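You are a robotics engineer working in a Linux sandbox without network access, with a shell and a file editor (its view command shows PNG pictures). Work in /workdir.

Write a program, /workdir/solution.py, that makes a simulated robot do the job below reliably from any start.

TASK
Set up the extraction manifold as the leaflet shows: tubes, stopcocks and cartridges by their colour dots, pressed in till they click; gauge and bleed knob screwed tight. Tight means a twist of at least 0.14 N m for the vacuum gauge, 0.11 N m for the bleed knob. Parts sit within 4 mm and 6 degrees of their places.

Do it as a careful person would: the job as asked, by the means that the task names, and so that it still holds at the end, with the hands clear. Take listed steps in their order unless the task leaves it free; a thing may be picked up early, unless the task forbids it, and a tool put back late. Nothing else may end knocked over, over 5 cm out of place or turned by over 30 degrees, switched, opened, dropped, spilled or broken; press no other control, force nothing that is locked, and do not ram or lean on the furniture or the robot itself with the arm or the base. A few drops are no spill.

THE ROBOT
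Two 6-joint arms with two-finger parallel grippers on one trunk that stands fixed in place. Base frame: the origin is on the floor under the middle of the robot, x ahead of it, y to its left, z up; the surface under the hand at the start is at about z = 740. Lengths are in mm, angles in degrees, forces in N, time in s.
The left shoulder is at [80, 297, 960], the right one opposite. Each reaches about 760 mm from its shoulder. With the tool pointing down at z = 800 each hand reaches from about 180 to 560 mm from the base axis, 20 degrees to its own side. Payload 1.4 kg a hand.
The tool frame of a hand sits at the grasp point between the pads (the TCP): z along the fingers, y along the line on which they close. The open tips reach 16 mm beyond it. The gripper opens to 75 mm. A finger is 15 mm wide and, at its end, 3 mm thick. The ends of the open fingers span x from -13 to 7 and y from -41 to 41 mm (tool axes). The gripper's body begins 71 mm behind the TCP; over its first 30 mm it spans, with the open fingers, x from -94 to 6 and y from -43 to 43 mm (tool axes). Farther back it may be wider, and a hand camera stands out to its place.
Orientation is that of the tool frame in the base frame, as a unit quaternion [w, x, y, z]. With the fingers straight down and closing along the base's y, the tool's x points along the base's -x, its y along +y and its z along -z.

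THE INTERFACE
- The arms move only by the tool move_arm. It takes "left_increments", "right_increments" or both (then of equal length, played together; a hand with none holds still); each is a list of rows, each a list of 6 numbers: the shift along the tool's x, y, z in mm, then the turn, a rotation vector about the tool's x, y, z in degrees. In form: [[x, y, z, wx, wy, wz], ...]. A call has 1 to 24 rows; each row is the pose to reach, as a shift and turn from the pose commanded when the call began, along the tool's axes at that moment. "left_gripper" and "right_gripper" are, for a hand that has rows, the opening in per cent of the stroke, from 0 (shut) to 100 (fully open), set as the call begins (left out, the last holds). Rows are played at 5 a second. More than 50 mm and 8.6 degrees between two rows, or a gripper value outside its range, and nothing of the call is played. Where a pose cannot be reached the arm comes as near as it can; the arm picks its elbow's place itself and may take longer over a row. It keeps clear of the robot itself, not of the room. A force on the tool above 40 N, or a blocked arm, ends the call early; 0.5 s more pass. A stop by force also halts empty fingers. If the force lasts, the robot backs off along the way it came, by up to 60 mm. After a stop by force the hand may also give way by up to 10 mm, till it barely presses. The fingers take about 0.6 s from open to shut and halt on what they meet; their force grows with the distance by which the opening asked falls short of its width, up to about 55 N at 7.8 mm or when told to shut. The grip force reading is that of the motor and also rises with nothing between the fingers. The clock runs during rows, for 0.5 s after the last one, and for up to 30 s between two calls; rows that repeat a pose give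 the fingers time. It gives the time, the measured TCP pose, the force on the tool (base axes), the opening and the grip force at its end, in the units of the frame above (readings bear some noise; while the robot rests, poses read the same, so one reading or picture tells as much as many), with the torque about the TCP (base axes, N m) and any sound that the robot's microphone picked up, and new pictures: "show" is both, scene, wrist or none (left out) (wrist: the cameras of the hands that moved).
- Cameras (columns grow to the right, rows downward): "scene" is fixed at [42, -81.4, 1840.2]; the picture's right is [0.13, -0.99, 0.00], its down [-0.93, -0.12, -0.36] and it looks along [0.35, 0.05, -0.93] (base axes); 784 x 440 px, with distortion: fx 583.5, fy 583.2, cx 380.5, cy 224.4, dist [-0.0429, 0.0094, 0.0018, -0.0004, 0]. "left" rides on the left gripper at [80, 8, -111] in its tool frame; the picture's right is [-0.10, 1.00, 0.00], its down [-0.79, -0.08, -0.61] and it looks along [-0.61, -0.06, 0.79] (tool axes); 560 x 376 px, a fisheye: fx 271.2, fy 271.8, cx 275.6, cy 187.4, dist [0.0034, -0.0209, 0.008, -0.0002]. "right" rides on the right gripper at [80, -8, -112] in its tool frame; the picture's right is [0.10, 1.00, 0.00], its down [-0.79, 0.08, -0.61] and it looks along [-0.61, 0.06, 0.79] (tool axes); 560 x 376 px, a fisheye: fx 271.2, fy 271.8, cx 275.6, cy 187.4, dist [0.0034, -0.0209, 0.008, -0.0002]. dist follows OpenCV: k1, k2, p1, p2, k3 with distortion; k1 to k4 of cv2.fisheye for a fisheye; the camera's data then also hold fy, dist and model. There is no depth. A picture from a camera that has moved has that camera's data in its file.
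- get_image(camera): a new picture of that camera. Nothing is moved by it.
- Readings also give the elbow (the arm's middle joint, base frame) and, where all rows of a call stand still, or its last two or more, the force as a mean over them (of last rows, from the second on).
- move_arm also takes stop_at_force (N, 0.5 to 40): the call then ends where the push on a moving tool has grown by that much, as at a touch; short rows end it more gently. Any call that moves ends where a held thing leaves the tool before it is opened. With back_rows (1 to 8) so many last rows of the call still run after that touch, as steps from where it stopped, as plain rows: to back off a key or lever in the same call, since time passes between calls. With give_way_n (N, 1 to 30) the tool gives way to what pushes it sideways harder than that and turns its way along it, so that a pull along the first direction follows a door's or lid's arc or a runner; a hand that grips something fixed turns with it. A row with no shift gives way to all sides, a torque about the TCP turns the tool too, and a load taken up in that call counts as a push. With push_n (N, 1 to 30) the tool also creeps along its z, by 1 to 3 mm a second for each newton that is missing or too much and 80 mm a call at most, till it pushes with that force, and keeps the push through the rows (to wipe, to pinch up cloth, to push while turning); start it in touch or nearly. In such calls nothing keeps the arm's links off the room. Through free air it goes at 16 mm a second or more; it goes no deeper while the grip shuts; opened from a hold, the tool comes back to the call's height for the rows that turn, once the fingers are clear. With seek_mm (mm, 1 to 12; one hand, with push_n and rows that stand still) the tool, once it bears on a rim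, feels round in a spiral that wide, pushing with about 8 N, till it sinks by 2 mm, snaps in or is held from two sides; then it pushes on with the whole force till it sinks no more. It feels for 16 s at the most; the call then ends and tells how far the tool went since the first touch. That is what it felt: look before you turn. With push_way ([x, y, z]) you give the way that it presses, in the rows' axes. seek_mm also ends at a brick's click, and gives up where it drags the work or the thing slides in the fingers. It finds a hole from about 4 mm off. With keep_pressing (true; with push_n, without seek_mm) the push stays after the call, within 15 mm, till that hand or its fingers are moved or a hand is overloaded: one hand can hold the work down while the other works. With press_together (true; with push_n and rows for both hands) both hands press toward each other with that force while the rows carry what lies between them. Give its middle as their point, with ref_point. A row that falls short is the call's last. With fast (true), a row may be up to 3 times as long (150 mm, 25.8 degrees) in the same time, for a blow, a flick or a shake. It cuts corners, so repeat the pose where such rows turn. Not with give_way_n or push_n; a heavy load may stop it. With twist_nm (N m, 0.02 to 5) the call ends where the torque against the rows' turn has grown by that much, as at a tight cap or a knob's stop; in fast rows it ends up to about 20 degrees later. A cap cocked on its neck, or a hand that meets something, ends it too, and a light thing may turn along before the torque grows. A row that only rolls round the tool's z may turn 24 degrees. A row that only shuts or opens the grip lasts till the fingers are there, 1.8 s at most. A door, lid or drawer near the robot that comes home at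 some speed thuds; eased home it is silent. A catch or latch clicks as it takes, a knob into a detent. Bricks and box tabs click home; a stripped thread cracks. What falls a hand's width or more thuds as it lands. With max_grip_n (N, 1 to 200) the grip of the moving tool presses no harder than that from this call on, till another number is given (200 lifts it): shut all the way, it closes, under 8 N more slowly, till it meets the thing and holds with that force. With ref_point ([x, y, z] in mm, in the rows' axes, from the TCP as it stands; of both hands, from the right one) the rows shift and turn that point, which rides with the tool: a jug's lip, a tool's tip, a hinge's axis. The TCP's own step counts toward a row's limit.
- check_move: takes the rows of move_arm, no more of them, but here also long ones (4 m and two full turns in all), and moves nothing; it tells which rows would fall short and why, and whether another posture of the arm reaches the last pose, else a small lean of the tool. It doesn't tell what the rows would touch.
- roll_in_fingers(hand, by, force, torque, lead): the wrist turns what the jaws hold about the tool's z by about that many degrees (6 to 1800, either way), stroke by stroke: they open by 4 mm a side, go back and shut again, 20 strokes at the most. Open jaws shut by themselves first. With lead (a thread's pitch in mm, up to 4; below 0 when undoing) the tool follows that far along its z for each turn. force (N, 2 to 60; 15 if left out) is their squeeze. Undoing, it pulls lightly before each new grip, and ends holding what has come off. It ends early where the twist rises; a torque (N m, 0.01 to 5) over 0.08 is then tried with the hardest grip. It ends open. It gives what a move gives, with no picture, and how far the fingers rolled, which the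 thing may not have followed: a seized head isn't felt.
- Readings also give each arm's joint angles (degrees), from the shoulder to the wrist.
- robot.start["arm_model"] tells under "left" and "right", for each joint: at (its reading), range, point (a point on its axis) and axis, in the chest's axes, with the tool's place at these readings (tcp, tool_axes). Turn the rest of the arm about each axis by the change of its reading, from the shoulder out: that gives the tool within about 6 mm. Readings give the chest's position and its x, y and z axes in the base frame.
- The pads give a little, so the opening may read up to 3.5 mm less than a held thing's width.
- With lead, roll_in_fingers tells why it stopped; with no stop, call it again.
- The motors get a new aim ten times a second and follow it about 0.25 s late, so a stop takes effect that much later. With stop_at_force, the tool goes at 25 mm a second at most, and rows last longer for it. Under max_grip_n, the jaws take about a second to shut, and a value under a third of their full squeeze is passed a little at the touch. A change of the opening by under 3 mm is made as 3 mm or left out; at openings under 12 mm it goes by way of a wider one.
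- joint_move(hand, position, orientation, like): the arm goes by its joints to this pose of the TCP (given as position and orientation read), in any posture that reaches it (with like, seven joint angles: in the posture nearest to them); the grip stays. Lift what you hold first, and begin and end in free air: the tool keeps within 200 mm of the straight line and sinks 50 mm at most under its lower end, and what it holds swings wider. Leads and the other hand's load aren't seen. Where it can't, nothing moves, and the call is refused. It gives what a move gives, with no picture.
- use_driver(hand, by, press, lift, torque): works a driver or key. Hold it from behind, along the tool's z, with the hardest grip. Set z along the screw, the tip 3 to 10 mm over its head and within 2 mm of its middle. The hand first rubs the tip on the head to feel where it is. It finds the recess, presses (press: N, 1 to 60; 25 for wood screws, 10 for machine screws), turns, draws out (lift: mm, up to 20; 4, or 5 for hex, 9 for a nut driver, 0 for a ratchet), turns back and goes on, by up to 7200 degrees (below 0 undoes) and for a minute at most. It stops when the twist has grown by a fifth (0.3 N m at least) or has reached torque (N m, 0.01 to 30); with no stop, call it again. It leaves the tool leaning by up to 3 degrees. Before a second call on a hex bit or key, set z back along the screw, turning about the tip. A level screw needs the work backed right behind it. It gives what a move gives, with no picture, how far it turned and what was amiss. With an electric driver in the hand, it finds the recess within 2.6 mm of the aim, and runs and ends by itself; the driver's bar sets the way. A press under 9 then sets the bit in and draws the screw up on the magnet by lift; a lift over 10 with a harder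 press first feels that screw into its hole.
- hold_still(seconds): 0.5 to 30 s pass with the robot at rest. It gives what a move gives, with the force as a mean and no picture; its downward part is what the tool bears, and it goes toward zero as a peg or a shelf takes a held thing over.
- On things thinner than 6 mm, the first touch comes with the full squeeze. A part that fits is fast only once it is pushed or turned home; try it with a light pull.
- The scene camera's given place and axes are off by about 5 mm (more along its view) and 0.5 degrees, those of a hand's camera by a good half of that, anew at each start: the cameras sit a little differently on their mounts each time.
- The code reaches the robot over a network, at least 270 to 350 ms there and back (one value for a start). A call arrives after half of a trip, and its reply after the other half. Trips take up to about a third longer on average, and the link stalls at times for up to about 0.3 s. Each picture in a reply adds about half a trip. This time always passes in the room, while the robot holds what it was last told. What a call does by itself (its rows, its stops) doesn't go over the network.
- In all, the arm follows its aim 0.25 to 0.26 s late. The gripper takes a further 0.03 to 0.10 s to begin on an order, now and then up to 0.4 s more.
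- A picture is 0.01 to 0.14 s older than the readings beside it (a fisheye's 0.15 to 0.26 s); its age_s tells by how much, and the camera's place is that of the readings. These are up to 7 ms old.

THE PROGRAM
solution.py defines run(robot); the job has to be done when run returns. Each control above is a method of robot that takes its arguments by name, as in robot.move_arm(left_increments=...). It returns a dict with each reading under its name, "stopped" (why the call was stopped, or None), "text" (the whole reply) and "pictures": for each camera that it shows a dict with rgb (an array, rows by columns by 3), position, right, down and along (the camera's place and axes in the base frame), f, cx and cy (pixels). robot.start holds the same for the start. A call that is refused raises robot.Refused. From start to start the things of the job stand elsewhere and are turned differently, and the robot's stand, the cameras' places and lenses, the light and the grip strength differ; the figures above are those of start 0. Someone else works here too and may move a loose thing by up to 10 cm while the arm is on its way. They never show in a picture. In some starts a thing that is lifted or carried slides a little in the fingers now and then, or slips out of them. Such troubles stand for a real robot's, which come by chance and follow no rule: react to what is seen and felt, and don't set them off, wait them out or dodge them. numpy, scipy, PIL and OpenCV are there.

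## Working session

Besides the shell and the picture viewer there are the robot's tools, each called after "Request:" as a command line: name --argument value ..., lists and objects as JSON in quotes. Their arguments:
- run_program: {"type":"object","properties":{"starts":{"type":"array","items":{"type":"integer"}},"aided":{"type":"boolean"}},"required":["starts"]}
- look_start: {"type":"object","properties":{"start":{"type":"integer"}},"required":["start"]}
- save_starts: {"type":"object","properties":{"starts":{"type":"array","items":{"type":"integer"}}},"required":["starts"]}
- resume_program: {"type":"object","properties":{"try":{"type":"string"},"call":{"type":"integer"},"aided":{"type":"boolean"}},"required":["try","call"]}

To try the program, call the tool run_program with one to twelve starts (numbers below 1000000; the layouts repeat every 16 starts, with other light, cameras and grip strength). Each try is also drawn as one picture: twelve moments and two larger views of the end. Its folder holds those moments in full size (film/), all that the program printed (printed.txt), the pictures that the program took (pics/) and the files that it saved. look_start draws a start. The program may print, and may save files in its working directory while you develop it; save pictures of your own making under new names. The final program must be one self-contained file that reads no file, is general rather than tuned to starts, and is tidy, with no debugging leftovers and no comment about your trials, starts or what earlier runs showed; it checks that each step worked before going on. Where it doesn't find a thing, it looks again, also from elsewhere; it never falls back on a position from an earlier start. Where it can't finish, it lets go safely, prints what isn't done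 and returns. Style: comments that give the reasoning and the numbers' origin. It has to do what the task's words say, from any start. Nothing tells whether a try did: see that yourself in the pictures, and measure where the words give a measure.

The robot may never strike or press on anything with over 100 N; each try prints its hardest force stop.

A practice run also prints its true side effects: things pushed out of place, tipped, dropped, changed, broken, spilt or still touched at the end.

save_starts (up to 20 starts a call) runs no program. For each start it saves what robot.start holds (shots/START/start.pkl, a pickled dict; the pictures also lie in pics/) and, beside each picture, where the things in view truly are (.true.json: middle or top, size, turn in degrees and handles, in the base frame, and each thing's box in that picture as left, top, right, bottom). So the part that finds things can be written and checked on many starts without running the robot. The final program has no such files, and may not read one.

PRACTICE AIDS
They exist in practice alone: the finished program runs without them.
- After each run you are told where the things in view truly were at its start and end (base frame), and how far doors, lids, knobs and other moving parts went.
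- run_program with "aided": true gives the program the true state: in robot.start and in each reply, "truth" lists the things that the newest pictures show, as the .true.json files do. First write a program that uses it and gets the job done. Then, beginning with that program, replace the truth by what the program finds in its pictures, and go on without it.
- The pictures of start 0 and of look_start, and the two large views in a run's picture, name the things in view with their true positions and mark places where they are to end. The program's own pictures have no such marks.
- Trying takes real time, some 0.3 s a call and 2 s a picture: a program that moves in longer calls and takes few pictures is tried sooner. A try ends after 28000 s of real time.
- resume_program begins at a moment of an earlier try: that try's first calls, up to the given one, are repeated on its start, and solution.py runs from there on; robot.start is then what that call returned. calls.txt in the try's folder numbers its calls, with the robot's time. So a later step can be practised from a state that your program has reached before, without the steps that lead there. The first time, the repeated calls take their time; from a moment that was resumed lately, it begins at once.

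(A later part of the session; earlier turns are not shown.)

```bash
cd /workdir; cat src/g_belief.py src/d_arm.py
```

```text
# ---------------------------------------------------------------- where the hands truly are

class Belief:
    """A Kalman filter over the errors of the arms' readings and of the things' places.

    An arm's error is a row in its tool frame. It is made of offsets of the joints, which drift with
    the posture as the links sag, of a smooth rest, and of a part that holds only near the posture
    of the last picture. The spreads are those that pictures of a fixed thing showed.
    """
    OFFSETS, DRIFTS = np.array([0.4, 0.9, 0.6, 1.5, 1.6, 2.3]), np.array([0.4, 0.76, 0.2, 1.0, 1.6, 0.1])
    SMOOTH, LOCAL = np.repeat([2.0, 0.3], 3), np.repeat([1.0, 0.15], 3)
    WAVES = np.random.default_rng(0).normal(size=(14, 6)) / 80
    MIDDLE = np.array([10, 35, 110, 0, 90, 0])

    def __init__(self, world):
        self.world = world
        self.anchors = dict.fromkeys(HANDS, self.MIDDLE)
        sizes = [self.terms('left', self.MIDDLE).shape[1]] * 2 + [6] * len(world.things)
        ends = np.cumsum(sizes)
        self.slots = {key: np.arange(end - size, end) for key, size, end in zip([*HANDS, *world.things], sizes, ends)}
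        self.mean, self.covariance = np.zeros(ends[-1]), np.eye(ends[-1])

    def nearness(self, hand, joints):
        return np.exp(-0.5 * (np.linalg.norm(joints - self.anchors[hand]) / 30) ** 2)

    def terms(self, hand, joints):
        slopes, phases = joint_slopes(hand, joints), self.WAVES @ joints
        waves = np.r_[0.7, np.r_[np.sin(phases), np.cos(phases)] / np.sqrt(len(phases))]
        return np.hstack([np.diag(self.LOCAL) * self.nearness(hand, joints), slopes * self.OFFSETS,
                          np.kron((joints - self.MIDDLE) / 195, slopes * self.DRIFTS),
                          np.kron(waves, np.diag(self.SMOOTH))])

    def error(self, hand, joints):
        return from_row(self.terms(hand, joints) @ self.mean[self.slots[hand]])

    def spread(self, key, joints=None):
        """The spread of a thing's row, or of a hand's at these joints."""
        terms = np.eye(6) if joints is None else self.terms(key, joints)
        return np.sqrt(np.diag(terms @ self.covariance[np.ix_(self.slots[key], self.slots[key])] @ terms.T))

    def loosen(self, key, spread, kept=1.0):
        """Add doubt to a thing's place, or to the local part of a hand's; keep a share of the old."""
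        slot = self.slots[key][:6]
        self.mean[slot] *= kept
        self.covariance[slot] *= kept
        self.covariance[:, slot] *= kept
        self.covariance[slot, slot] += np.square(spread)

    def arrive(self, hand, joints):
        """Move the local part to a new posture; friction renews a little of it even in the same."""
        kept = 0.9 * self.nearness(hand, joints)
        self.loosen(hand, np.sqrt(1 - kept ** 2), kept)
        self.anchors[hand] = joints

    def learn(self, hand, joints, fit, seen):
        """Take in what a fit says about the hand and the things seen, each with its number in it."""
        numbers = [0, *seen.values()]
        cells = np.concatenate([6 * k + np.arange(6) for k in numbers])
        spreads = np.concatenate([fit.spreads[k] for k in numbers])
        # Taking the fit's own prior out again leaves what the picture alone has told.
        certainty = np.linalg.inv(fit.covariance[np.ix_(cells, cells)])
        pull, certainty = certainty @ fit.rows.ravel()[cells], certainty - np.eye(len(cells))
        terms = np.zeros((len(cells), len(self.mean)))
        terms[:6, self.slots[hand]] = self.terms(hand, joints)
        for row, thing in enumerate(seen, 1):
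            terms[6 * row + np.arange(6), self.slots[thing]] = 1
        terms /= spreads[:, None]
        cross = self.covariance @ terms.T
        gain = cross @ np.linalg.inv(np.eye(len(cells)) + certainty @ terms @ cross)
        self.mean += gain @ pull
        self.covariance -= gain @ certainty @ cross.T
        self.covariance = (self.covariance + self.covariance.T) / 2
        for thing in self.world.placed():
            if thing.seat is None:
                self.world.put(thing, nudged(thing.pose, self.mean[self.slots[thing]] * (1, 1, 1, 1, 1, not thing.is_round())))
            self.mean[self.slots[thing]] = 0


class View:
    """A hand's picture with the readings that belong to it."""

    def __init__(self, arm, data):
        self.arm, self.data, self.gap = arm, data, arm.gap
        self.read = Picture(data).place @ inverse(arm.given_mount)
        self.joints = posture(arm.hand, self.read)
        self.load, self.hold = arm.load, arm.hold

    def picture(self):
        picture, view = Picture(self.data), inverse(self.arm.mount)
        for front, side in itertools.product((False, True), (1, -1)):
            finger = (FINGER + (0, self.gap / 2, 0))[(FINGER[:, 0] > 7) | (not front)] * (1, side, 1)
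            for part in (finger[finger[:, 2] > -31], finger[finger[:, 2] < -29]):
                picture.hide(apply(view, part), front)
        picture.hide(apply(view, BODY), True)
        return picture

    def tool(self):
        return self.read @ self.arm.belief.error(self.arm.hand, self.joints)

    def camera(self):
        return self.tool() @ self.arm.mount


class Arm:
    """One arm, moved by true poses: what the belief knows of its error is allowed for."""

    def __init__(self, robot, hand, belief):
        self.robot, self.hand, self.belief = robot, hand, belief
        self.load = self.hold = self.grasp = self.width = self.span = None
        self.refuge, self.heard = 0.0, ''
        self.note(robot.start)
        self.aim = self.read
        self.mount = self.given_mount = inverse(self.read) @ Picture(robot.start['pictures'][hand]).place

    def note(self, reply):
        quaternion = np.roll(reply[self.hand + '_orientation'], -1)
        self.read = pose(reply[self.hand + '_position'], Rotation.from_quat(quaternion).as_matrix())
        self.joints = np.delete(reply[self.hand + '_joint angles'], 2)
        self.gap = reply[self.hand + '_finger_gap']
        self.force = np.array(reply[self.hand + '_wrist_force'])
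        self.torque = np.array(reply[self.hand + '_ft_torque'])
        self.stopped, self.text = reply.get('stopped'), reply.get('text', '')
        self.heard += self.text.partition('heard')[2]

    def place(self):
        return self.read @ self.belief.error(self.hand, self.joints)

    def view(self):
        view = View(self, self.robot.get_image(camera=self.hand)['pictures'][self.hand])
        self.read, self.joints = view.read, view.joints
        return view

    def calibrate(self, views):
        """Find the camera's place on the hand from the open fingers, the one sharp thing in a mean."""
        picture = Picture({**views[0].data, 'rgb': np.mean([view.data['rgb'] for view in views], 0)})
        fit = Fit(picture, pose(), self.given_mount, [0] * 6)
        if fit.add(finger_outline(), pose(), [2.5, 2.5, 3, 0.3, 0.3, 0.3], held=True):
            self.mount = inverse(fit.view(1))

    def play(self, rows, opening=None, **options):
        """One call of move_arm; False if it was stopped. `aim` keeps count of the commanded pose."""
        if opening is not None:
            options[self.hand + '_gripper'] = float(np.clip(100 * opening / STROKE, 0, 100))
        try:
            self.note(self.robot.move_arm(**{self.hand + '_increments': np.round(rows, 3).tolist()}, **options))
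        except self.robot.Refused as refusal:
            raise Trouble(f'a move was refused: {refusal}') from refusal
        short = 'out of reach' in self.text
        if short or self.stopped and 'stop_at_force' not in options:
            self.aim = self.read
        else:
            # A touch leaves the aim on the rows' line, as far as the tool got.
            way, got = rows[-1][:3], to_row(inverse(self.aim) @ self.read)[:3]
            self.aim = self.aim @ from_row(rows[-1] * (np.clip(way @ got / (way @ way + 1e-6), 0, 1) if self.stopped else 1))
        if self.load and self.gap < self.width - PAD_GIVE:
            raise Trouble(f'the {self.lose().name} slipped out')
        if short:
            raise Trouble(f'the {self.hand} arm falls short')
        return not self.stopped

    def follow(self, poses, trust=1.0, wait=False, **options):
        """Go through true poses; False if stopped.

        Friction leaves the hand about 1 mm behind its aim. Going on the same way the lag stays, so
        the rows count from the reading (trust 1); going to and fro they count from the aim (0).
        """
        self.aim = self.aim @ from_row(trust * to_row(inverse(self.aim) @ self.read))
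        for first in range(0, len(poses), 23):
            # A first row that stands still lasts until the fingers are there.
            joints, last = self.joints, np.zeros(6)
            rows = [last] * (wait and not first)
            for T in poses[first:first + 23]:
                for _ in range(2):
                    aim = T @ inverse(self.belief.error(self.hand, joints))
                    joints = posture(self.hand, aim)
                # A row may be 50 mm and 8.6 degrees from the one before.
                step = to_row(inverse(from_row(last)) @ inverse(self.aim) @ aim)
                step /= max(1, np.linalg.norm(step[:3]) / 49, np.linalg.norm(step[3:]) / 8.4)
                last = to_row(from_row(last) @ from_row(step))
                rows.append(last)
            if not self.play(rows, **options):
                return False
        return True

    def line(self, T, step=8.0, **options):
        start = self.place()
        row = to_row(inverse(start) @ T)
        count = int(max(np.linalg.norm(row[:3]), 3 * np.linalg.norm(row[3:])) / step) + 1
        return self.follow([start @ from_row(row * (k + 1) / count) for k in range(count)], **options)

    def swing(self, end, **options):
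        """A straight move of the joints that starts and ends softly."""
        start = posture(self.hand, self.place())
        length, angle = sweep(self.hand, start, end)
        count = int(max(length / 26, angle / 5)) + 3
        shares = (1 - np.cos(np.pi * np.arange(1, count + 1) / count)) / 2
        if not self.follow([links(self.hand, start + (end - start) * share)[6] for share in shares], 0.4, **options):
            raise Trouble(f'the {self.hand} arm was stopped on its way')

    def grip(self, opening, **options):
        self.play(np.zeros((1, 6)), opening, **options)

    def relax(self):
        """Take off what the hand still presses with."""
        if apart(self.aim, self.read)[0] > 2:
            self.follow([self.place()] * int(apart(self.aim, self.read)[1] / 8 + 1), 0)

    def press(self, force):
        """Press the held thing straight down, and ease off again.

        The wrist is far softer than the shoulder, so a plain push down would lever the thing sideways.
        """
        start = self.place()
        rise = np.linspace(0, 1, int(force / 5) + 3)[1:]
        shares = np.r_[rise, 1, 1, rise[-2::-1]]
        self.follow([straining(self.hand, raised(start, -min(3, force / 8) * reached), -force * share * EZ, self.hold[:3, 3])
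                     for share, reached in zip(shares, np.maximum.accumulate(shares))], 0)
        self.follow([raised(start, (self.place() - start)[2, 3])] * 2, 0)

    def take(self, thing, hold, width, span):
        """Note that a thing is in the hand: its pose there, its width between the pads and at its widest."""
        self.load, self.hold, self.grasp, self.width, self.span = thing, hold, hold, width, span
        thing.holder, thing.seat, thing.vouched = self, None, False

    def lose(self):
        """Note that the held thing is no longer in the hand."""
        thing, self.load = self.load, None
        thing.pose, thing.holder, thing.astray = self.place() @ self.hold, None, True
        return thing

    def withdraw(self):
        """Straight up to the height at which the last travel ended, which is in free air."""
        rise, self.refuge = self.refuge - self.place()[2, 3], 0.0
        if rise > 5:
            self.relax()
            self.line(raised(self.place(), rise))
# ---------------------------------------------------------------- the arm and its shape

# Lengths and ranges as in robot.start['arm_model'], without the third joint, which is fixed.
# The elbow and the wrist's yaw stop short of the postures in which they lose a direction, and the
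# roll short of its end by what its reading may be off.
SIDE = {'left': -1.0, 'right': 1.0}
LIMITS = np.array([[-148, 173], [-88, 118], [28, 175], [-88, 88], [12, 168], [-115, 115.0]])
UPPER_ARM, FOREARM, WRIST, HAND, OFFSET = 264.0, (245.0, 60.0), 74.0, 166.3, 44.0
STROKE, PAD_GIVE = 75.0, 4.0
# How hard each joint pulls toward its aim, in N m a radian, from pressing on fixed things.
STIFFNESS = np.array([400, 400, 350, 10, 10, 10])


def shoulder(hand):
    return np.array([60, -300 * SIDE[hand], 960])


def links(hand, joints):
    """The frame after each joint, and the tool's."""
    side = SIDE[hand]
    return list(itertools.accumulate([
        spun(2, side * joints[0], shoulder(hand)), spun(1, joints[1], (20, 0, 0)),
        spun(1, joints[2] - 90, (0, 0, UPPER_ARM)), spun(1, joints[3], (FOREARM[0], 0, FOREARM[1])),
        spun(2, side * (90 - joints[4]), (WRIST, 0, 0)), spun(0, side * joints[5]),
        spun(1, 90, (HAND, 0, -OFFSET))], np.matmul))


def posture(hand, T):
    """Joint angles for one tool pose or many, elbow up. Out of reach, the elbow comes out straight."""
    side = SIDE[hand]
    x, y, z = np.moveaxis(T[..., :3, 3] - HAND * T[..., :3, 2] - OFFSET * T[..., :3, 0] - shoulder(hand), -1, 0)
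    swing = np.arctan2(y, x)
    axes = turn(2, -np.degrees(swing)) @ T[..., :3, :3]
    yaw = np.arcsin(np.clip(axes[..., 1, 2], -1, 1))
    pitch = np.arctan2(-axes[..., 2, 2], axes[..., 0, 2])
    roll = np.arctan2(axes[..., 1, 0], axes[..., 1, 1])
    out, up = np.hypot(x, y) - 20 - WRIST * np.cos(pitch), z + WRIST * np.sin(pitch)
    fore = np.hypot(*FOREARM)
    bend = np.arccos(np.clip((out ** 2 + up ** 2 - UPPER_ARM ** 2 - fore ** 2) / (2 * UPPER_ARM * fore), -1, 1))
    lift = np.arctan2(out, up) - np.arctan2(fore * np.sin(bend), UPPER_ARM + fore * np.cos(bend))
    elbow = bend + np.arctan2(*FOREARM[::-1])
    angles = side * swing, lift, elbow, pitch - lift - elbow + np.pi / 2, np.pi / 2 - side * yaw, side * roll
    return np.degrees(np.stack(angles, -1))


def leeway(joints):
    """How far each joint is from the nearer end of its range."""
    return np.minimum(joints - LIMITS[:, 0], LIMITS[:, 1] - joints)


def joint_slopes(hand, joints):
    """How the tool shifts and turns, in its own axes, for a degree of each joint."""
    frames = links(hand, joints)
    axes = np.array([frame_[:3, k] for frame_, k in zip(frames, (2, 1, 1, 1, 2, 0))])
    axes[[0, 4, 5]] *= SIDE[hand] * np.array([[1], [-1], [1]])
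    levers = frames[6][:3, 3] - np.array([frame_[:3, 3] for frame_ in frames[:6]])
    return np.hstack([np.radians(np.cross(axes, levers)) @ frames[6][:3, :3], axes @ frames[6][:3, :3]]).T


def straining(hand, T, force, point):
    """The aim at which a tool that is held at T pushes with a force, given in the base's axes, on a point."""
    joints = posture(hand, T)
    force = T[:3, :3].T @ force
    wrench = np.r_[np.degrees(force), np.cross(point, force)] / 1000
    return links(hand, joints + np.degrees(wrench @ joint_slopes(hand, joints) / STIFFNESS))[6]


def finger_points():
    """The skin of a finger from its pad at y = 0, as the other hand's camera showed it: a wedge."""
    points = []
    for z in (16, 13, 10, 6, 2, -2, -7, -12, -18, -24, -30, -36, -43, -50, -56, -62):
        far = np.interp(z, (-62, -47, 16), (-94, -58, -7))
        thick = np.interp(z, (-46, -35, -24, -4, 16), (26, 19, 13, 6.5, 2.7))
        xs = np.linspace(far, 7.5, int((7.5 - far) / (4 if z > -10 else 7)) + 2)
        points += [(x, y, z) for x in xs for y in (0, thick)]
        points += [(x, y, z) for x in (far, 7.5) for y in np.arange(5, thick - 2, 6)]
    return np.array(points)


def finger_outline():
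    """The open fingers' outline as their own camera sees it: slanted back, outer side, tip."""
    edges = []
    for side in (1, -1):
        for start, end, inward, step in (((-8.9, 37.35, 12), (-41.4, 37.35, -36), EY, 3),
                                         ((8.4, 38.7, 12), (8.5, 43.5, -15), -EY, 2.5),
                                         ((8.5, 43.5, -15), (8.7, 55.7, -45), -EY, 2.5),
                                         ((5.6, 38.1, 16), (5.6, 39.4, 16), -EX - EZ, 1)):
            mirror = np.array([1, side, 1])
            edges.append(line(mirror * start, mirror * end, mirror * inward, -LIGHT, step, least=-1))
    return np.vstack(edges)


def box_points(x, y, z, step):
    axes = [np.linspace(low, high, int((high - low) / step) + 2) for low, high in (x, y, z)]
    points = np.stack(np.meshgrid(*axes), -1).reshape(-1, 3)
    return points[((points == points.min(0)) | (points == points.max(0))).any(1)]


def balls(start, end, radius):
    count = int(np.linalg.norm(np.subtract(end, start)) / radius * 1.5) + 1
    return np.column_stack([np.linspace(start, end, count), np.full(count, radius)])


FINGER = finger_points()
BODY = box_points((-94, 6), (-43, 43), (-92, -62), 11)
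# The forearm and the wrist's motors, in the frames of their links.
ARM_BALLS = {2: np.vstack([balls((0, 0, 0), (60, 0, 60), 50), balls((60, 0, 60), (245, 0, 60), 45)]),
             3: np.vstack([balls((10, 0, 0), (74, 0, 0), 42), balls((68, 0, 40), (68, 0, 72), 42)])}


def skin(solids):
    """Points on the surface of these solids, as balls without a radius."""
    parts = []
    for T, half, rounded in solids:
        points = box_points(*zip(-half, half), 12 if half.max() > 60 else 7)
        if rounded:
            points[:, :2] *= rounded / np.maximum(np.hypot(*points[:, :2].T), rounded)[:, None]
        parts.append(apply(T, points))
    return np.pad(np.vstack(parts), ((0, 0), (0, 1)))


@functools.cache
def hand_balls(hand, gap):
    """The hand as small and large balls; the small ones grow away from the tips, whose place is known best."""
    points = np.vstack([FINGER + (0, gap / 2, 0), FINGER * (1, -1, 1) - (0, gap / 2, 0), BODY])
    camera = np.array([84, -8 * SIDE[hand], -117])
    return (np.column_stack([points, np.clip((6 - points[:, 2]) * 0.04, 0, 4)]),
            np.vstack([balls((-OFFSET, 0, -110), (-OFFSET, 0, -180), 38), balls((-10, 0, -117), camera, 11),
                       balls(camera, camera, 26)]))
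```

```bash
cd /workdir/dev; cat mk.sh; cat ov.sh tr.sh; cat harness.py 2>/dev/null || ls; cat mo.py hv.py rp.py
```

```text
#!/bin/bash
cd /workdir; cat src/*.py dev/harness.py dev/$1 > solution.py; python -m py_compile solution.py && rm -rf __pycache__
#!/bin/bash
# ov.sh run [pattern]
grep -E "${2:-TROUBLE|>> (drag|relocate)}" /workdir/runs/${1/_/_start}/trace.txt | sed -e 's/  */ /g' -e 's/\[ /[/g' -e 's/ [0-9]*s\]/]/' | cut -c1-${W:-150}
#!/bin/bash
# tr.sh from to [run] : lines of the newest trace
d=$(ls -d /workdir/runs/${3}* | tail -1); awk -F'[[ ]' -v a=${1:-0} -v b=${2:-99999} '$2>=a && $2<=b' $d/trace.txt | sed -e 's/ the force on the tool changed by as much.*/ TOUCH/' -e 's/  */ /g' -e 's/\[ /[/g' -e 's/ \]/]/g' -e "s/'//g" | cut -c1-${W:-260}


# ================================================================ development only
import pickle, time, sys, re, os, traceback, glob
np.set_printoptions(precision=1,suppress=True,linewidth=220)
class Log:
    def __init__(s,r,n=0):
        s.r=r; s.start=r.start; s.Refused=r.Refused; s.f=open('log.pkl','wb'); s.n=n; s.put('start',{},r.start); s.truth={}
    def put(s,name,kw,out):
        o=out
        if isinstance(out,dict):
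            o=dict(out)
            if 'pictures' in o: o['pictures']={c:{k:(cv2.imencode('.png',v)[1].tobytes() if k=='rgb' else v) for k,v in p.items()} for c,p in o['pictures'].items()}
        pickle.dump((s.n,name,kw,o),s.f); s.f.flush(); s.n+=1
    def __getattr__(s,name):
        def call(**kw):
            try: out=getattr(s.r,name)(**kw)
            except s.r.Refused as e:
                s.put(name,kw,{'refused':str(e)}); raise
            s.put(name,kw,out); s.last=out
            for t in out.get('truth') or []: s.truth[t['name']]=t
            return out
        return call
LOG=None; T0=time.time(); OUT=None
def say(*a):
    print(f'[{LOG.n-1} {time.time()-T0:.0f}s]',*a,file=OUT,flush=True)
def drawfit(fit,sc=2,im=None):
    p=fit.picture; im=cv2.resize(p.rgb,None,fx=sc,fy=sc,interpolation=cv2.INTER_CUBIC) if im is None else im
    for k,it in enumerate(fit.items,1):
        for u in p.project(apply(fit.view(k),fit.visible(k)[:,POINT])): cv2.circle(im,tuple(np.round(((u+.5)*sc-.5)*4).astype(int)),4,(0,255,0) if it['held'] else (255,0,255),-1,cv2.LINE_AA,2)
    return im
HELD=[None]
_ml=Scout.match_load
def match_load(self,view,picture):
    HELD[0]=_ml(self,view,picture); return HELD[0]
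Scout.match_load=match_load
_match=Scout.match
def match(self,view,*a,**k):
    before=view.tool(); arm=view.arm; HELD[0]=None; g=arm.grasp
    fit,seen=_match(self,view,*a,**k); h=HELD[0]
    say('look',arm.hand[0],'d',to_row(inverse(before)@view.tool()),'sp',self.belief.spread(arm.hand,view.joints)[:3],' '.join(f"{t.name.replace(' ','_')}:{fit.items[n-1]['count']}/{fit.items[n-1]['share']*100:.0f}" for t,n in seen.items()),*(['HELD',h.change(1),h.last['count'],round(h.last['share'],2)] if h else ['HELD?'] if view.load else []))
    if view.n==LOG.n-1:
        im=drawfit(fit); im=drawfit(h,im=im) if h else im
        cv2.imwrite(f'f{view.n:04d}.jpg',im[::-1,::-1,::-1],[1,85])
        with open('looks.pkl','ab') as f: pickle.dump(dict(n=view.n,hand=arm.hand,before=before,tool=view.tool(),mount=arm.mount,gap=view.gap,grasp=g,hold=arm.hold,load=view.load and view.load.name,spread=self.belief.spread(arm.hand,view.joints),things={t.name:(t.pose,t.seat and t.seat.name,t.depth) for t in self.world.placed()}),f)
    return fit,seen
Scout.match=match
_ti=Trouble.__init__
def ti(s,m):
    say('TROUBLE',m); Exception.__init__(s,m); TROUBLES[0]+=1
    if TROUBLES[0]>MAXT: raise Enough()
Trouble.__init__=ti
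def traced(cls,name,fmt):
    f=getattr(cls,name)
    def g(self,*a,**k):
        say('>>',name,fmt(self,*a,**k)); return f(self,*a,**k)
    setattr(cls,name,g)
sitename=lambda s: f"{s.thing.name}@{s.seat.name if s.seat else 'bench'}{s.local[:3,3]}"
traced(Handler,'seize',lambda s,arm,site,n: f"{sitename(site)} {arm.hand} lean{site.table.lean[n]:.0f} tilt{site.table.tilt[n]:.0f} h{site.table.height[n]:.0f}")
traced(Handler,'put',lambda s,arm,site: sitename(site))
traced(Handler,'release',lambda s,arm,site,spin: f"off {s.offset(arm,site)} tilt {angle_between((arm.place()@arm.hold)[:3,2],site.at[:3,2]):.1f}")
traced(Handler,'drag',lambda s,site: sitename(site))
traced(Scout,'relocate',lambda s,t,*a: t.name)
traced(Job,'screw',lambda s,t: t.name)
_off=Handler.offset
def offset(s,arm,site):
    r=_off(s,arm,site); say('offset',r); return r
Handler.offset=offset
_vi=View.__init__
def vi(self,*a): _vi(self,*a); self.n=LOG.n-1
View.__init__=vi
_accept=Scout.accept
def accept(self,thing,s):
    _accept(self,thing,s); say('found',thing.name,'in',s.view.n,s.count,round(s.share,2),thing.pose[:3,3],thing.pose[:3,2],round(heading(thing.pose[:,0]),1))
Scout.accept=accept
_scan=Scout.scan
def scan(self,view,thing,*a):
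    r=_scan(self,view,thing,*a)
    if r and (a or thing.kind in RESTS): say('scan',thing.name,view.n,' '.join(f'{s.merit:.0f}/{s.share*100:.0f}@{s.pose[0,3]:.0f},{s.pose[1,3]:.0f}^{s.pose[2,2]:.0f}' for s in r[:3]))
    return r
Scout.scan=scan
_play=Arm.play
def play(self,rows,opening=None,**o):
    r0=self.read; a0=self.aim; ok=_play(self,rows,opening,**o); want=a0@from_row(np.array(rows[-1],float))
    extra=[l[:150] for l in self.text.split('\n') if not re.match(r'(left|right)_|time|chest|stops so|(left|right) joints allow|truth',l)]
    say(self.hand[0],len(rows),'d',self.read[:3,3]-r0[:3,3],'err',self.read[:3,3]-want[:3,3],round(apart(self.read,want)[1],1),'at',self.place()[:3,3],'F',self.force,'T',np.round(self.torque*100).astype(int),'gap',self.gap,{**o,**({} if opening is None else {'open':round(float(opening),1)})} or '',*extra)
    return ok
Arm.play=play
class Pk(pickle.Pickler):
    def persistent_id(s,o):
        if isinstance(o,Log): return 'LOG'
        if isinstance(o,type) and globals().get(o.__name__) is o and o.__module__==Scout.__module__: return o.__name__
class Un(pickle.Unpickler):
    def persistent_load(s,n): return LOG if n=='LOG' else globals()[n]
def checkpoint(job,tag=''):
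    with open(f's{LOG.n-1:04d}.pkl','wb') as f: Pk(f).dump(job)
    say('CHECKPOINT',tag)
def stepped(name):
    f=getattr(Job,name)
    def g(self,thing,*a,**k):
        checkpoint(self,f'{name} {thing.name}'); return f(self,thing,*a,**k)
    setattr(Job,name,g)
for name in ('fit_valve','fit_into_tank','fit_tube','fit_on_lid','screw'): stepped(name)
def begin(robot,resume=None):
    global LOG,OUT
    OUT=open('trace.txt','w')
    if resume and robot.start['time']>0:
        LOG=Log(robot,resume[1]); job=Un(open(glob.glob(f'/workdir/runs/{resume[0]}*/s{resume[1]:04d}.pkl')[0],'rb')).load()
        for t in job.world.things: t.paint(t.colour)
        return LOG,job
    LOG=Log(robot); return LOG,None
class Enough(Exception): pass
def run(robot):
    robot,job=begin(robot,RESUME)
    try:
        try:
            if job is None:
                job=Job(robot); job.survey()
            body(job)
        except Trouble as trouble:
            print(f'Stopped: {trouble}.')
        job.finish()
    except Enough: print("cut off by the harness")
    except Exception: print(traceback.format_exc()[-500:])
    print(f'calls {LOG.n} real {time.time()-T0:.0f}s cpu {time.process_time():.0f}s troubles {TROUBLES[0]}')
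def body(job): job.assemble()
RESUME=None; MAXT=99; TROUBLES=[0]
import sys,glob,cv2,numpy as np
# mo.py run cols scale n1 n2 ... : montage of overlay pictures (r prefix = raw)
d=sorted(glob.glob(f'/workdir/runs/{sys.argv[1]}*'))[-1]; cols=int(sys.argv[2]); crop=sys.argv[3]; ims=[]
for a in sys.argv[4:]:
    if a[0]=='r':
        im=cv2.imread(sorted(glob.glob(f'{d}/pics/{int(a[1:]):03d}_*.png'))[0]); im=cv2.resize(im[::-1,::-1] if im.shape[1]==560 else im,(1120,752),interpolation=cv2.INTER_CUBIC)
    else: im=cv2.imread(f'{d}/f{int(a):04d}.jpg')
    im=im[260:752,280:840].copy() if crop=='c' else cv2.resize(im,None,fx=float(crop),fy=float(crop),interpolation=cv2.INTER_AREA)
    cv2.putText(im,a,(4,18),0,.6,(0,255,255),2); ims.append(im)
while len(ims)%cols: ims.append(0*ims[0])
cv2.imwrite('/workdir/v/a.png',np.vstack([np.hstack(ims[i:i+cols]) for i in range(0,len(ims),cols)]))
# hv.py [-o] run:n ... : zoomed crops of the held thing (raw | overlay)
from lib import *
import sys
np.set_printoptions(precision=1,suppress=True,linewidth=200)
@functools.cache
def looks(run):
    out={}
    with open(rundir(run+'*')+'/looks.pkl','rb') as f:
        while True:
            try: r=pickle.load(f); out[r['n']]=r
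            except EOFError: break
    for i,name,kw,o in load(run+'*'):
        if i in out: out[i]['data']=o['pictures'][out[i]['hand']]
    return out
class FakeView(View):
    def __init__(s,r,w):
        s.data=dict(r['data']); s.data['rgb']=cv2.imdecode(np.frombuffer(s.data['rgb'],np.uint8),1); s.gap=r['gap']; s.r=r
        s.arm=SimpleNamespace(mount=r['mount'],grasp=r['grasp'],hold=r['hold'],hand=r['hand']); s.hold=r['hold']
        s.load=r['load'] and Thing(*r['load'].split()[::-1])
    def tool(s): return s.r['tool']
def scene(run,n):
    r=looks(run)[n]; w=World(); by={}
    for k in w.parts:
        for t,c in zip(w.parts[k],COLOURS): t.paint(c)
    by={t.name:t for t in w.things}
    for name,(T,seat,depth) in r['things'].items(): by[name].pose=T; by[name].seat=seat and by[seat]; by[name].depth=depth
    w.stocked=True; job=Job.__new__(Job); job.world=w
    return job,FakeView(r,w)
def crop(v,fits=(),at=None,sc=4,box=(36,50),things=()):
    p=v.picture(); im=cv2.resize(p.rgb,None,fx=sc,fy=sc,interpolation=cv2.INTER_CUBIC)
    im=(255*(im/255.)**.8).astype(np.uint8)
    dot=lambda u,c: cv2.circle(im,tuple(np.round(((u+.5)*sc-.5)*4).astype(int)),4,c,-1,cv2.LINE_AA,2)
    for fit in fits:
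        for k,it in enumerate(fit.items,1):
            for u in p.project(apply(fit.view(k),fit.visible(k)[:,POINT])): dot(u,(0,255,0))
    for T,pts,c in things:
        for u in p.project(apply(inverse(v.camera())@T,pts)): dot(u,c)
    c=(p.project(apply(inverse(v.arm.mount),at))*sc).astype(int)
    im=np.pad(im,((400,400),(400,400),(0,0))); c+=400
    return np.ascontiguousarray(im[c[1]-box[1]*sc:c[1]+box[1]*sc,c[0]-box[0]*sc:c[0]+box[0]*sc][::-1,::-1])
def args():
    for a in sys.argv[1:]:
        run,ns=a.split(':')
        for n in ns.split(','): yield run.replace('_','_start'),int(n)
if __name__=='__main__':
    A=[];B=[];L=[]
    for run,n in args():
        job,v=scene(run,n); at=apply(v.hold,(0,0,v.load.edges[:,2].max()*.4)); f=job.match_load(v,v.picture())
        if f: print(n,f.change(1),f.last['count'],round(f.last['share'],2))
        box=(30,66) if v.load.kind=='cartridge' else (30,36)
        A.append(crop(v,(),at,box=box)); B.append(crop(v,[f] if f else [],at,box=box)); L.append(n)
    montage(A+B,len(A),'a',labels=L+L)
# offline: load a checkpoint and logged pictures
from lib import *
import io
class Un(pickle.Unpickler):
    def persistent_load(s,n): return None if n=='LOG' else globals()[n]
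def state(run,n): return Un(open(glob.glob(f'/workdir/runs/{run}*/s{n:04d}.pkl')[0],'rb')).load()
def views(job,run):
    out={}
    for i,c,p,r,_ in pics(run+'*'):
        if c!='scene':
            job.arms[c].gap=r[c+'_finger_gap']; out[i]=View(job.arms[c],p)
    return out
```

```bash
cd /workdir/dev; ./ov.sh 023_5 | cut -c1-220 | head -40; ls ../runs/023_start5 | head -30; ./ov.sh 023_3 | cut -c1-220 | tail -40
```

```text
[63] >> relocate gauge
[70] TROUBLE the gauge was not seen where it had been
[82] TROUBLE the gauge slipped out
[82] >> relocate gauge
[188] TROUBLE the gauge is not to be seen
[188] >> relocate gauge
[255] TROUBLE no hand can look there
[255] >> relocate gauge
[372] TROUBLE the gauge is not to be seen
[372] >> relocate gauge
[441] TROUBLE no hand can look there
[441] >> relocate gauge
[507] TROUBLE no hand can look there
[507] >> relocate gauge
[597] TROUBLE no hand can look there
calls.txt
f0048.jpg
f0052.jpg
f0054.jpg
f0058.jpg
f0061.jpg
f0063.jpg
f0070.jpg
f0076.jpg
f0078.jpg
f0084.jpg
f0089.jpg
f0137.jpg
f0142.jpg
f0147.jpg
f0149.jpg
f0154.jpg
f0156.jpg
f0160.jpg
f0162.jpg
f0166.jpg
f0171.jpg
f0175.jpg
f0178.jpg
f0183.jpg
f0188.jpg
f0190.jpg
f0195.jpg
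f0243.jpg
f0248.jpg
[63] >> relocate gauge
[69] TROUBLE the gauge was not seen where it had been
[447] >> drag lid@bench[591.7 -383. 738.9]
[458] >> relocate lid
[470] TROUBLE the lid slipped out
[470] >> relocate lid
[526] TROUBLE the lid is not to be seen
[526] >> relocate lid
[583] TROUBLE the lid is not to be seen
[583] >> relocate lid
[645] TROUBLE the lid is not to be seen
[645] >> relocate lid
[702] TROUBLE the lid is not to be seen
[702] >> relocate lid
[760] TROUBLE the lid is not to be seen
[760] >> relocate lid
[818] TROUBLE the lid is not to be seen
```

```bash
cd /workdir/dev; W=220 ./tr.sh 58 90 023_start5; echo; W=220 ./tr.sh 445 475 023_start3; python mo.py 023_start5 3 0.5 63 70 76 78 84 89
```

```text
[58 304s] look l d [-0.5 3.5 0. -0. -0.2 -0.3] sp [1.1 1.3 0.5] tank:156/100 tray:125/95 lid:166/84 leaflet:39/98
[58 304s] scan blue cartridge 58 51/98@484,15^0 50/96@483,16^0
[58 304s] found blue cartridge in 58 52 0.98 [481.6 16.1 747.3] [1. -0.1 0.] -6.4
[58 305s] look l d [-0.4 0.2 0.2 0. -0. 0.] sp [1. 1.2 0.4] tank:156/100 tray:125/95 lid:166/84 leaflet:39/98 blue_cartridge:51/96
[58 305s] CHECKPOINT fit_valve gauge
[58 305s] >> seize gauge@bench[547.5 -62.2 739.9] left lean35 tilt0 h30
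[59 309s] l 4 d [1.2 0.5 34.1] err [1.1 -0.1 -0.8] 0.1 at [478.6 43.5 935.6] F [-1.7 1.4 -0.9] T [-1 -3 4] gap 75.0 
[60 312s] l 10 d [64.1 -103.6 -126.1] err [-0.4 0.1 -0.2] 0.1 at [545.9 -60.1 806.8] F [-0.7 0.1 0.3] T [1 4 1] gap 58.0 {open: 58.0}
[61 314s] look l d [2.7 0.7 -0.3 -0.2 0.3 -0.4] sp [1.1 1.2 1.3] leaflet:34/85 gauge:48/73
[62 316s] l 3 d [0.4 -5.2 -15.1] err [-0.8 -1.8 -0.6] 0.3 at [545.6 -62. 790.5] F [1.7 -0.6 0.3] T [2 2 3] gap 58.0 
[63 318s] look l d [0.3 -0.1 0.1 0. -0. -0.] sp [1.1 1.2 1.1] leaflet:27/84 gauge:39/59
[63 318s] >> relocate gauge
[64 320s] l 3 d [1.5 0.4 16.8] err [1.6 0.2 -0.4] 0.1 at [546.7 -60.9 806.4] F [-2.6 1.1 0.] T [0 -3 3] gap 58.0 
[65 321s] l 4 d [0.9 -0.6 34.7] err [1. -1.2 -0.2] 0.1 at [547.6 -62. 841.2] F [2. -1.1 0.6] T [-5 -3 -6] gap 58.0 
[66 325s] l 23 d [-36.6 508.5 106.9] err [0.4 3.2 0.8] 0.4 at [500.6 433.7 953.] F [-1.6 0.9 -1.1] T [-4 -2 0] gap 58.0 
[67 329s] l 17 d [-226.9 132.9 23.4] err [0.3 0.6 1.3] 0.4 at [276.3 558. 978.] F [-0.2 -0.2 -0.2] T [2 0 2] gap 58.0 
[68 336s] r 23 d [263.6 356.7 -87.9] err [-0.7 0.7 2.8] 0.1 at [531.7 -198.1 888.9] F [1. 0. 0.1] T [0 4 1] gap 75.0 {open: 75.0}
[69 340s] r 9 d [-13.2 121. -34.5] err [-0.3 -0.7 -0.4] 0.4 at [516.5 -78.1 853.6] F [-0.9 0.2 0.3] T [-5 2 -2] gap 75.0 {open: 75.0}
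[70 342s] look r d [-0.5 -1.1 1.3 -0.2 -0. 0.] sp [1. 1.2 0.6] tray:477/79 tank:43/96 leaflet:37/97
[70 342s] scan gauge 70 47/85@549,-62^1
[70 342s] found gauge in 70 52 0.85 [547.8 -62.4 740.] [-0. -0. 1.] -0.0
[70 342s] look r d [0.1 0. -0.1 0. 0. 0.] sp [1.1 1.2 0.6] tray:477/79 leaflet:37/97 gauge:51/84
[70 342s] TROUBLE the gauge was not seen where it had been
[70 343s] >> seize gauge@bench[547.7 -62.5 739.9] left lean35 tilt0 h30
[71 352s] r 23 d [-163.2 -439.6 109.8] err [1.7 0.2 1.1] 0.5 at [362.2 -519.3 965.7] F [1.2 0.2 0.2] T [0 -1 -1] gap 75.0 
[72 357s] r 9 d [-87.5 -36.2 10.6] err [0.3 0.3 -0.6] 0.3 at [276.3 -557.1 976.1] F [1. 0. -0.1] T [-1 1 -3] gap 75.0 
[73 365s] l 23 d [308.5 -305.1 -54.7] err [2. 0.1 1.] 0.5 at [583.9 267.6 920.] F [1.6 -0.2 0.] T [2 4 1] gap 58.0 
[74 371s] l 17 d [-43.6 -332.9 -73.8] err [2.5 1.8 0.9] 0.2 at [549. -58.7 843.] F [3.4 -1.6 -0.2] T [-2 0 1] gap 58.0 
[75 374s] l 4 d [-0.9 -1.8 -36.] err [1.6 0.5 -0.2] 0.1 at [548.1 -59.9 806.9] F [2.6 -2.3 -0.1] T [-1 0 0] gap 58.0 {open: 58.0}
[76 376s] look l d [0.4 -0.4 -0.2 -0. 0.1 -0.1] sp [1.1 1.2 1.1] leaflet:34/83 gauge:47/72
[77 379s] l 3 d [1.7 -1.9 -10.2] err [1.1 -0.5 3.7] 0.2 at [547.8 -61. 794.8] F [1. 0.2 0.5] T [-1 0 -2] gap 58.0 
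[78 380s] look l d [-0.7 0.2 -0.3 -0.1 0.1 -0.1] sp [1.1 1.2 1.] leaflet:31/89 gauge:42/64
[79 383s] l 6 d [-1.3 -0.8 -22.4] err [-0.2 -1.1 0.] 0.2 at [546.6 -61.3 773.2] F [1.2 -0.4 0.4] T [0 0 1] gap 58.0 {stop_at_force: 6}
[80 387s] l 1 d [-0.4 0.3 -1.5] err [-0.6 -0.8 -1.5] 0.3 at [546.2 -61. 771.6] F [-0.4 1.5 -0.5] T [0 2 1] gap 40.8 {max_grip_n: 200, open: 0.0}
[81 391s] l 4 d [-0.3 0.4 28.7] err [-0.2 0. -1.3] 0.3 at [545.9 -61. 800.3] F [2.6 -1.4 -1.6] T [-3 2 -1] gap 40.8 
[81 391s] >> put gauge@tank[-32. -93.3 27.5]
[82 397s] TROUBLE the gauge slipped out
[82 397s] >> relocate gauge
[83 400s] l 6 d [-18.2 44.9 -49.] err [0.3 -1.3 0.3] 0.4 at [466.5 40.4 901.2] F [-1.5 1. -1.2] T [0 0 1] gap 74.5 {open: 75.0}
[84 402s] look l d [-0.7 -1.6 0.1 0. -0.5 0.4] sp [1.1 0.9 0.6] tank:127/99 stand:78/100 tray:16/100 leaflet:56/85
[85 411s] l 23 d [-87.8 472. 65.1] err [1.5 0.4 -0.2] 0.4 at [371.7 498.9 968.6] F [-0.4 -0.1 0.7] T [-5 0 -4] gap 74.5 
[86 415s] l 10 d [-94.9 62.4 8.8] err [2.2 0.3 0.7] 0.4 at [278.2 557.7 977.4] F [1.2 0.6 0.4] T [0 2 1] gap 74.5 
[87 423s] r 23 d [224.5 383.4 -55.5] err [-0.9 -1.3 -1.5] 0.2 at [492.7 -172. 919.7] F [0.3 0.2 -0.1] T [-3 0 5] gap 75.0 {open: 75.0}
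[88 426s] r 9 d [-25.7 120.8 -17.4] err [0. -1.1 0.7] 0.4 at [465.5 -52.4 901.6] F [-0.4 1. 0.6] T [0 2 2] gap 75.0 {open: 75.0}
[89 429s] look r d [0.6 0.9 0.5 -0.1 0.1 -0.] sp [1.1 0.8 0.5] tray:243/77 tank:91/92 leaflet:23/100
[89 429s] scan gauge 89 14/57@500,-27^0
[90 438s] r 23 d [-212.8 -388.4 82.3] err [1.5 0.5 -1.1] 0.4 at [261.8 -440.4 984.3] F [1.7 -0.3 0.8] T [0 1 -4] gap 75.0 {open: 75.0}

[445 1781s] l 1 d [-0.6 -0.8 1.] err [-0.6 -0.8 1.] 0.5 at [550.5 284.5 796.1] F [2.3 1.2 1.3] T [-1 1 -2] gap 14.6 
[446 1784s] l 1 d [0.2 1.7 -0.4] err [-0.4 0.9 0.6] 0.6 at [550.7 286.2 795.8] F [-0.8 -1.6 0.1] T [3 2 0] gap 36.7 {open: 37.0}
[447 1786s] l 6 d [0.4 -1.9 44.5] err [0.8 -1.6 -1.2] 0.0 at [551.5 284.6 840.] F [2.2 0.8 -1.] T [-3 -1 5] gap 36.7 
[447 1786s] CHECKPOINT fit_into_tank lid
[447 1786s] >> drag lid@bench[591.7 -383. 738.9]
[448 1793s] l 23 d [-274. 280.9 142.7] err [0.6 -3.7 1.7] 0.4 at [276.6 553.8 978.4] F [-0.8 -0.9 -0.5] T [4 -2 -5] gap 36.7 
[449 1797s] r 23 d [343.1 177. -156.7] err [0.2 0.4 2.1] 0.5 at [614. -384.3 821.4] F [-1.1 1. -0.9] T [5 0 -1] gap 59.8 {open: 60.0}
[450 1799s] look r d [6.5 -2.7 -0.4 0.3 0.5 -0.5] sp [0.8 1. 0.4] lid:158/78 leaflet:36/86
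[451 1800s] r 3 d [5.8 2.9 -13.3] err [-1.4 -0.6 -1.5] 0.3 at [613.3 -384. 806.] F [2.2 -0.6 -0.2] T [2 0 1] gap 59.8 
[452 1802s] look r d [2.1 -0.3 0.3 0.1 0.1 -0.1] sp [0.8 1. 0.4] lid:143/72 leaflet:34/85
[453 1804s] r 4 d [6.1 1.4 -12.6] err [2. 0.3 2.] 0.2 at [616.7 -382.8 791.] F [-1.5 -0.3 1.] T [-3 -2 4] gap 59.8 {stop_at_force: 6}
[454 1813s] r 18 d [-138.4 8.5 -4.6] err [5.3 -0.4 2.5] 0.9 at [487.6 -372.2 790.6] F [1.3 -0.3 1.4] T [-2 0 -3] gap 59.8 {stop_at_force: 18}
[455 1815s] r 1 d [1.5 0.4 2.2] err [1.5 0.4 2.2] 0.0 at [489.1 -371.8 792.8] F [-1.3 -0.2 0.9] T [0 -2 1] gap 59.8 
[456 1816s] r 1 d [0. 0. 0.1] err [1.5 0.4 2.3] 0.0 at [489.1 -371.8 792.9] F [-1.9 -0.3 0.1] T [0 0 0] gap 59.8 {open: 60.0}
[457 1817s] r 1 d [0. 0.2 1.3] err [-0. 0.2 1.3] 0.2 at [489.1 -371.6 794.3] F [-0.9 0.1 -0.9] T [0 0 0] gap 59.8 
[458 1819s] r 4 d [1.2 -0.2 27.1] err [1.3 -0.3 -1.3] 0.0 at [490.3 -371.8 821.5] F [-0.3 0.2 -1.3] T [2 -1 -1] gap 59.8 
[458 1819s] >> relocate lid
[459 1822s] r 7 d [-65.3 8.6 91.9] err [-0.1 0.7 -0.7] 0.2 at [425.9 -363.4 913.3] F [0.7 -0.9 0.] T [4 1 1] gap 75.1 {open: 75.0}
[460 1823s] look r d [3.4 -0.5 -1.3 0.2 0.1 0.7] sp [0.7 0.8 0.4] lid:184/91 rack:131/90 tank:134/94 leaflet:50/81
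[460 1823s] scan lid 460 173/91@470,-373^1
[460 1823s] found lid in 460 184 0.91 [469.7 -373.5 739.7] [0. 0. 1.] -95.0
[460 1824s] look r d [-0.9 -0.3 0.3 0.1 -0.1 -0.1] sp [0.8 0.8 0.4] lid:184/91 rack:134/92 tank:134/94 leaflet:50/81
[460 1824s] >> seize lid@bench[470.9 -374.4 739.6] right lean-15 tilt0 h41
[461 1829s] r 21 d [43. -14.3 -96.4] err [-0.5 -0.5 1.5] 0.4 at [470.3 -377.1 820.5] F [-0.1 0.3 0.9] T [-1 -1 1] gap 40.1 {open: 40.0}
[462 1831s] look r d [3.5 -0.8 0.6 -0.3 0.3 -0.3] sp [0.8 0.8 0.4] lid:113/90 stand:64/100 leaflet:17/100
[463 1833s] r 3 d [3.1 -3.6 -14.] err [0.4 -0.1 -0.1] 0.4 at [472.7 -377.1 806.6] F [-0.5 -0.3 0.5] T [-1 3 -3] gap 40.1 
[464 1834s] look r d [0.2 0.3 -0.4 0.1 0.1 -0.] sp [0.8 0.8 0.4] lid:113/91 stand:64/100
[465 1836s] r 5 d [-0. 0.3 -18.5] err [0.2 0.6 -0.2] 0.3 at [472.6 -376.4 788.5] F [-1.1 0.2 1.2] T [-1 -4 3] gap 40.1 {stop_at_force: 6}
[466 1839s] r 1 d [0.4 -0.3 0.2] err [0.6 0.3 -0.] 0.2 at [473. -376.7 788.7] F [0.1 0.3 1.4] T [-25 -12 -2] gap 23.8 {max_grip_n: 200, open: 0.0}
[467 1842s] r 4 d [-1.7 -1.7 25.3] err [-1.5 -1.8 -4.7] 0.6 at [471.5 -378.5 814.] F [2.9 -1.1 -3.3] T [-5 -6 2] gap 23.8 
[467 1842s] >> put lid@tank[0. 0. 104.]
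[468 1848s] r 7 d [1.5 -1.1 117.5] err [2. -2. -2.6] 0.4 at [473.3 -380.5 931.3] F [2.8 -0.6 -3.2] T [6 -4 -1] gap 23.8 
[469 1856s] r 13 d [26.3 264. 34.5] err [-0.4 -3.6 0.7] 1.2 at [499.6 -123. 962.9] F [-0.7 0.8 -3.1] T [1 0 -1] gap 23.5 
[470 1859s] TROUBLE the lid slipped out
[470 1859s] >> relocate lid
[471 1865s] r 23 d [-31.6 -7. 47.4] err [-0.2 0. -1.5] 0.4 at [486.6 -121.6 977.] F [1.3 0.6 0.2] T [-1 3 0] gap 74.8 {open: 75.0}
[472 1866s] r 3 d [1. -1.4 2.9] err [-0.2 -0.3 -1.1] 0.3 at [487.8 -123. 979.8] F [1.9 1.3 1.1] T [0 1 -2] gap 74.8 {open: 75.0}
[473 1868s] look r d [-0.7 -0.9 -0.8 0.2 0.1 -0.] sp [0.8 0.9 0.6] tray:363/83 leaflet:64/89
[474 1873s] r 15 d [19.2 -22.5 -65.1] err [-0.2 -0.4 1.9] 0.3 at [508.8 -142.8 915.8] F [1.4 0.6 1.9] T [1 2 -2] gap 74.8 {open: 75.0}
[475 1874s] look r d [0.9 -1.8 -0.4 0.2 0.3 -0.1] sp [1.3 1.1 1.2] leaflet:36/100
```

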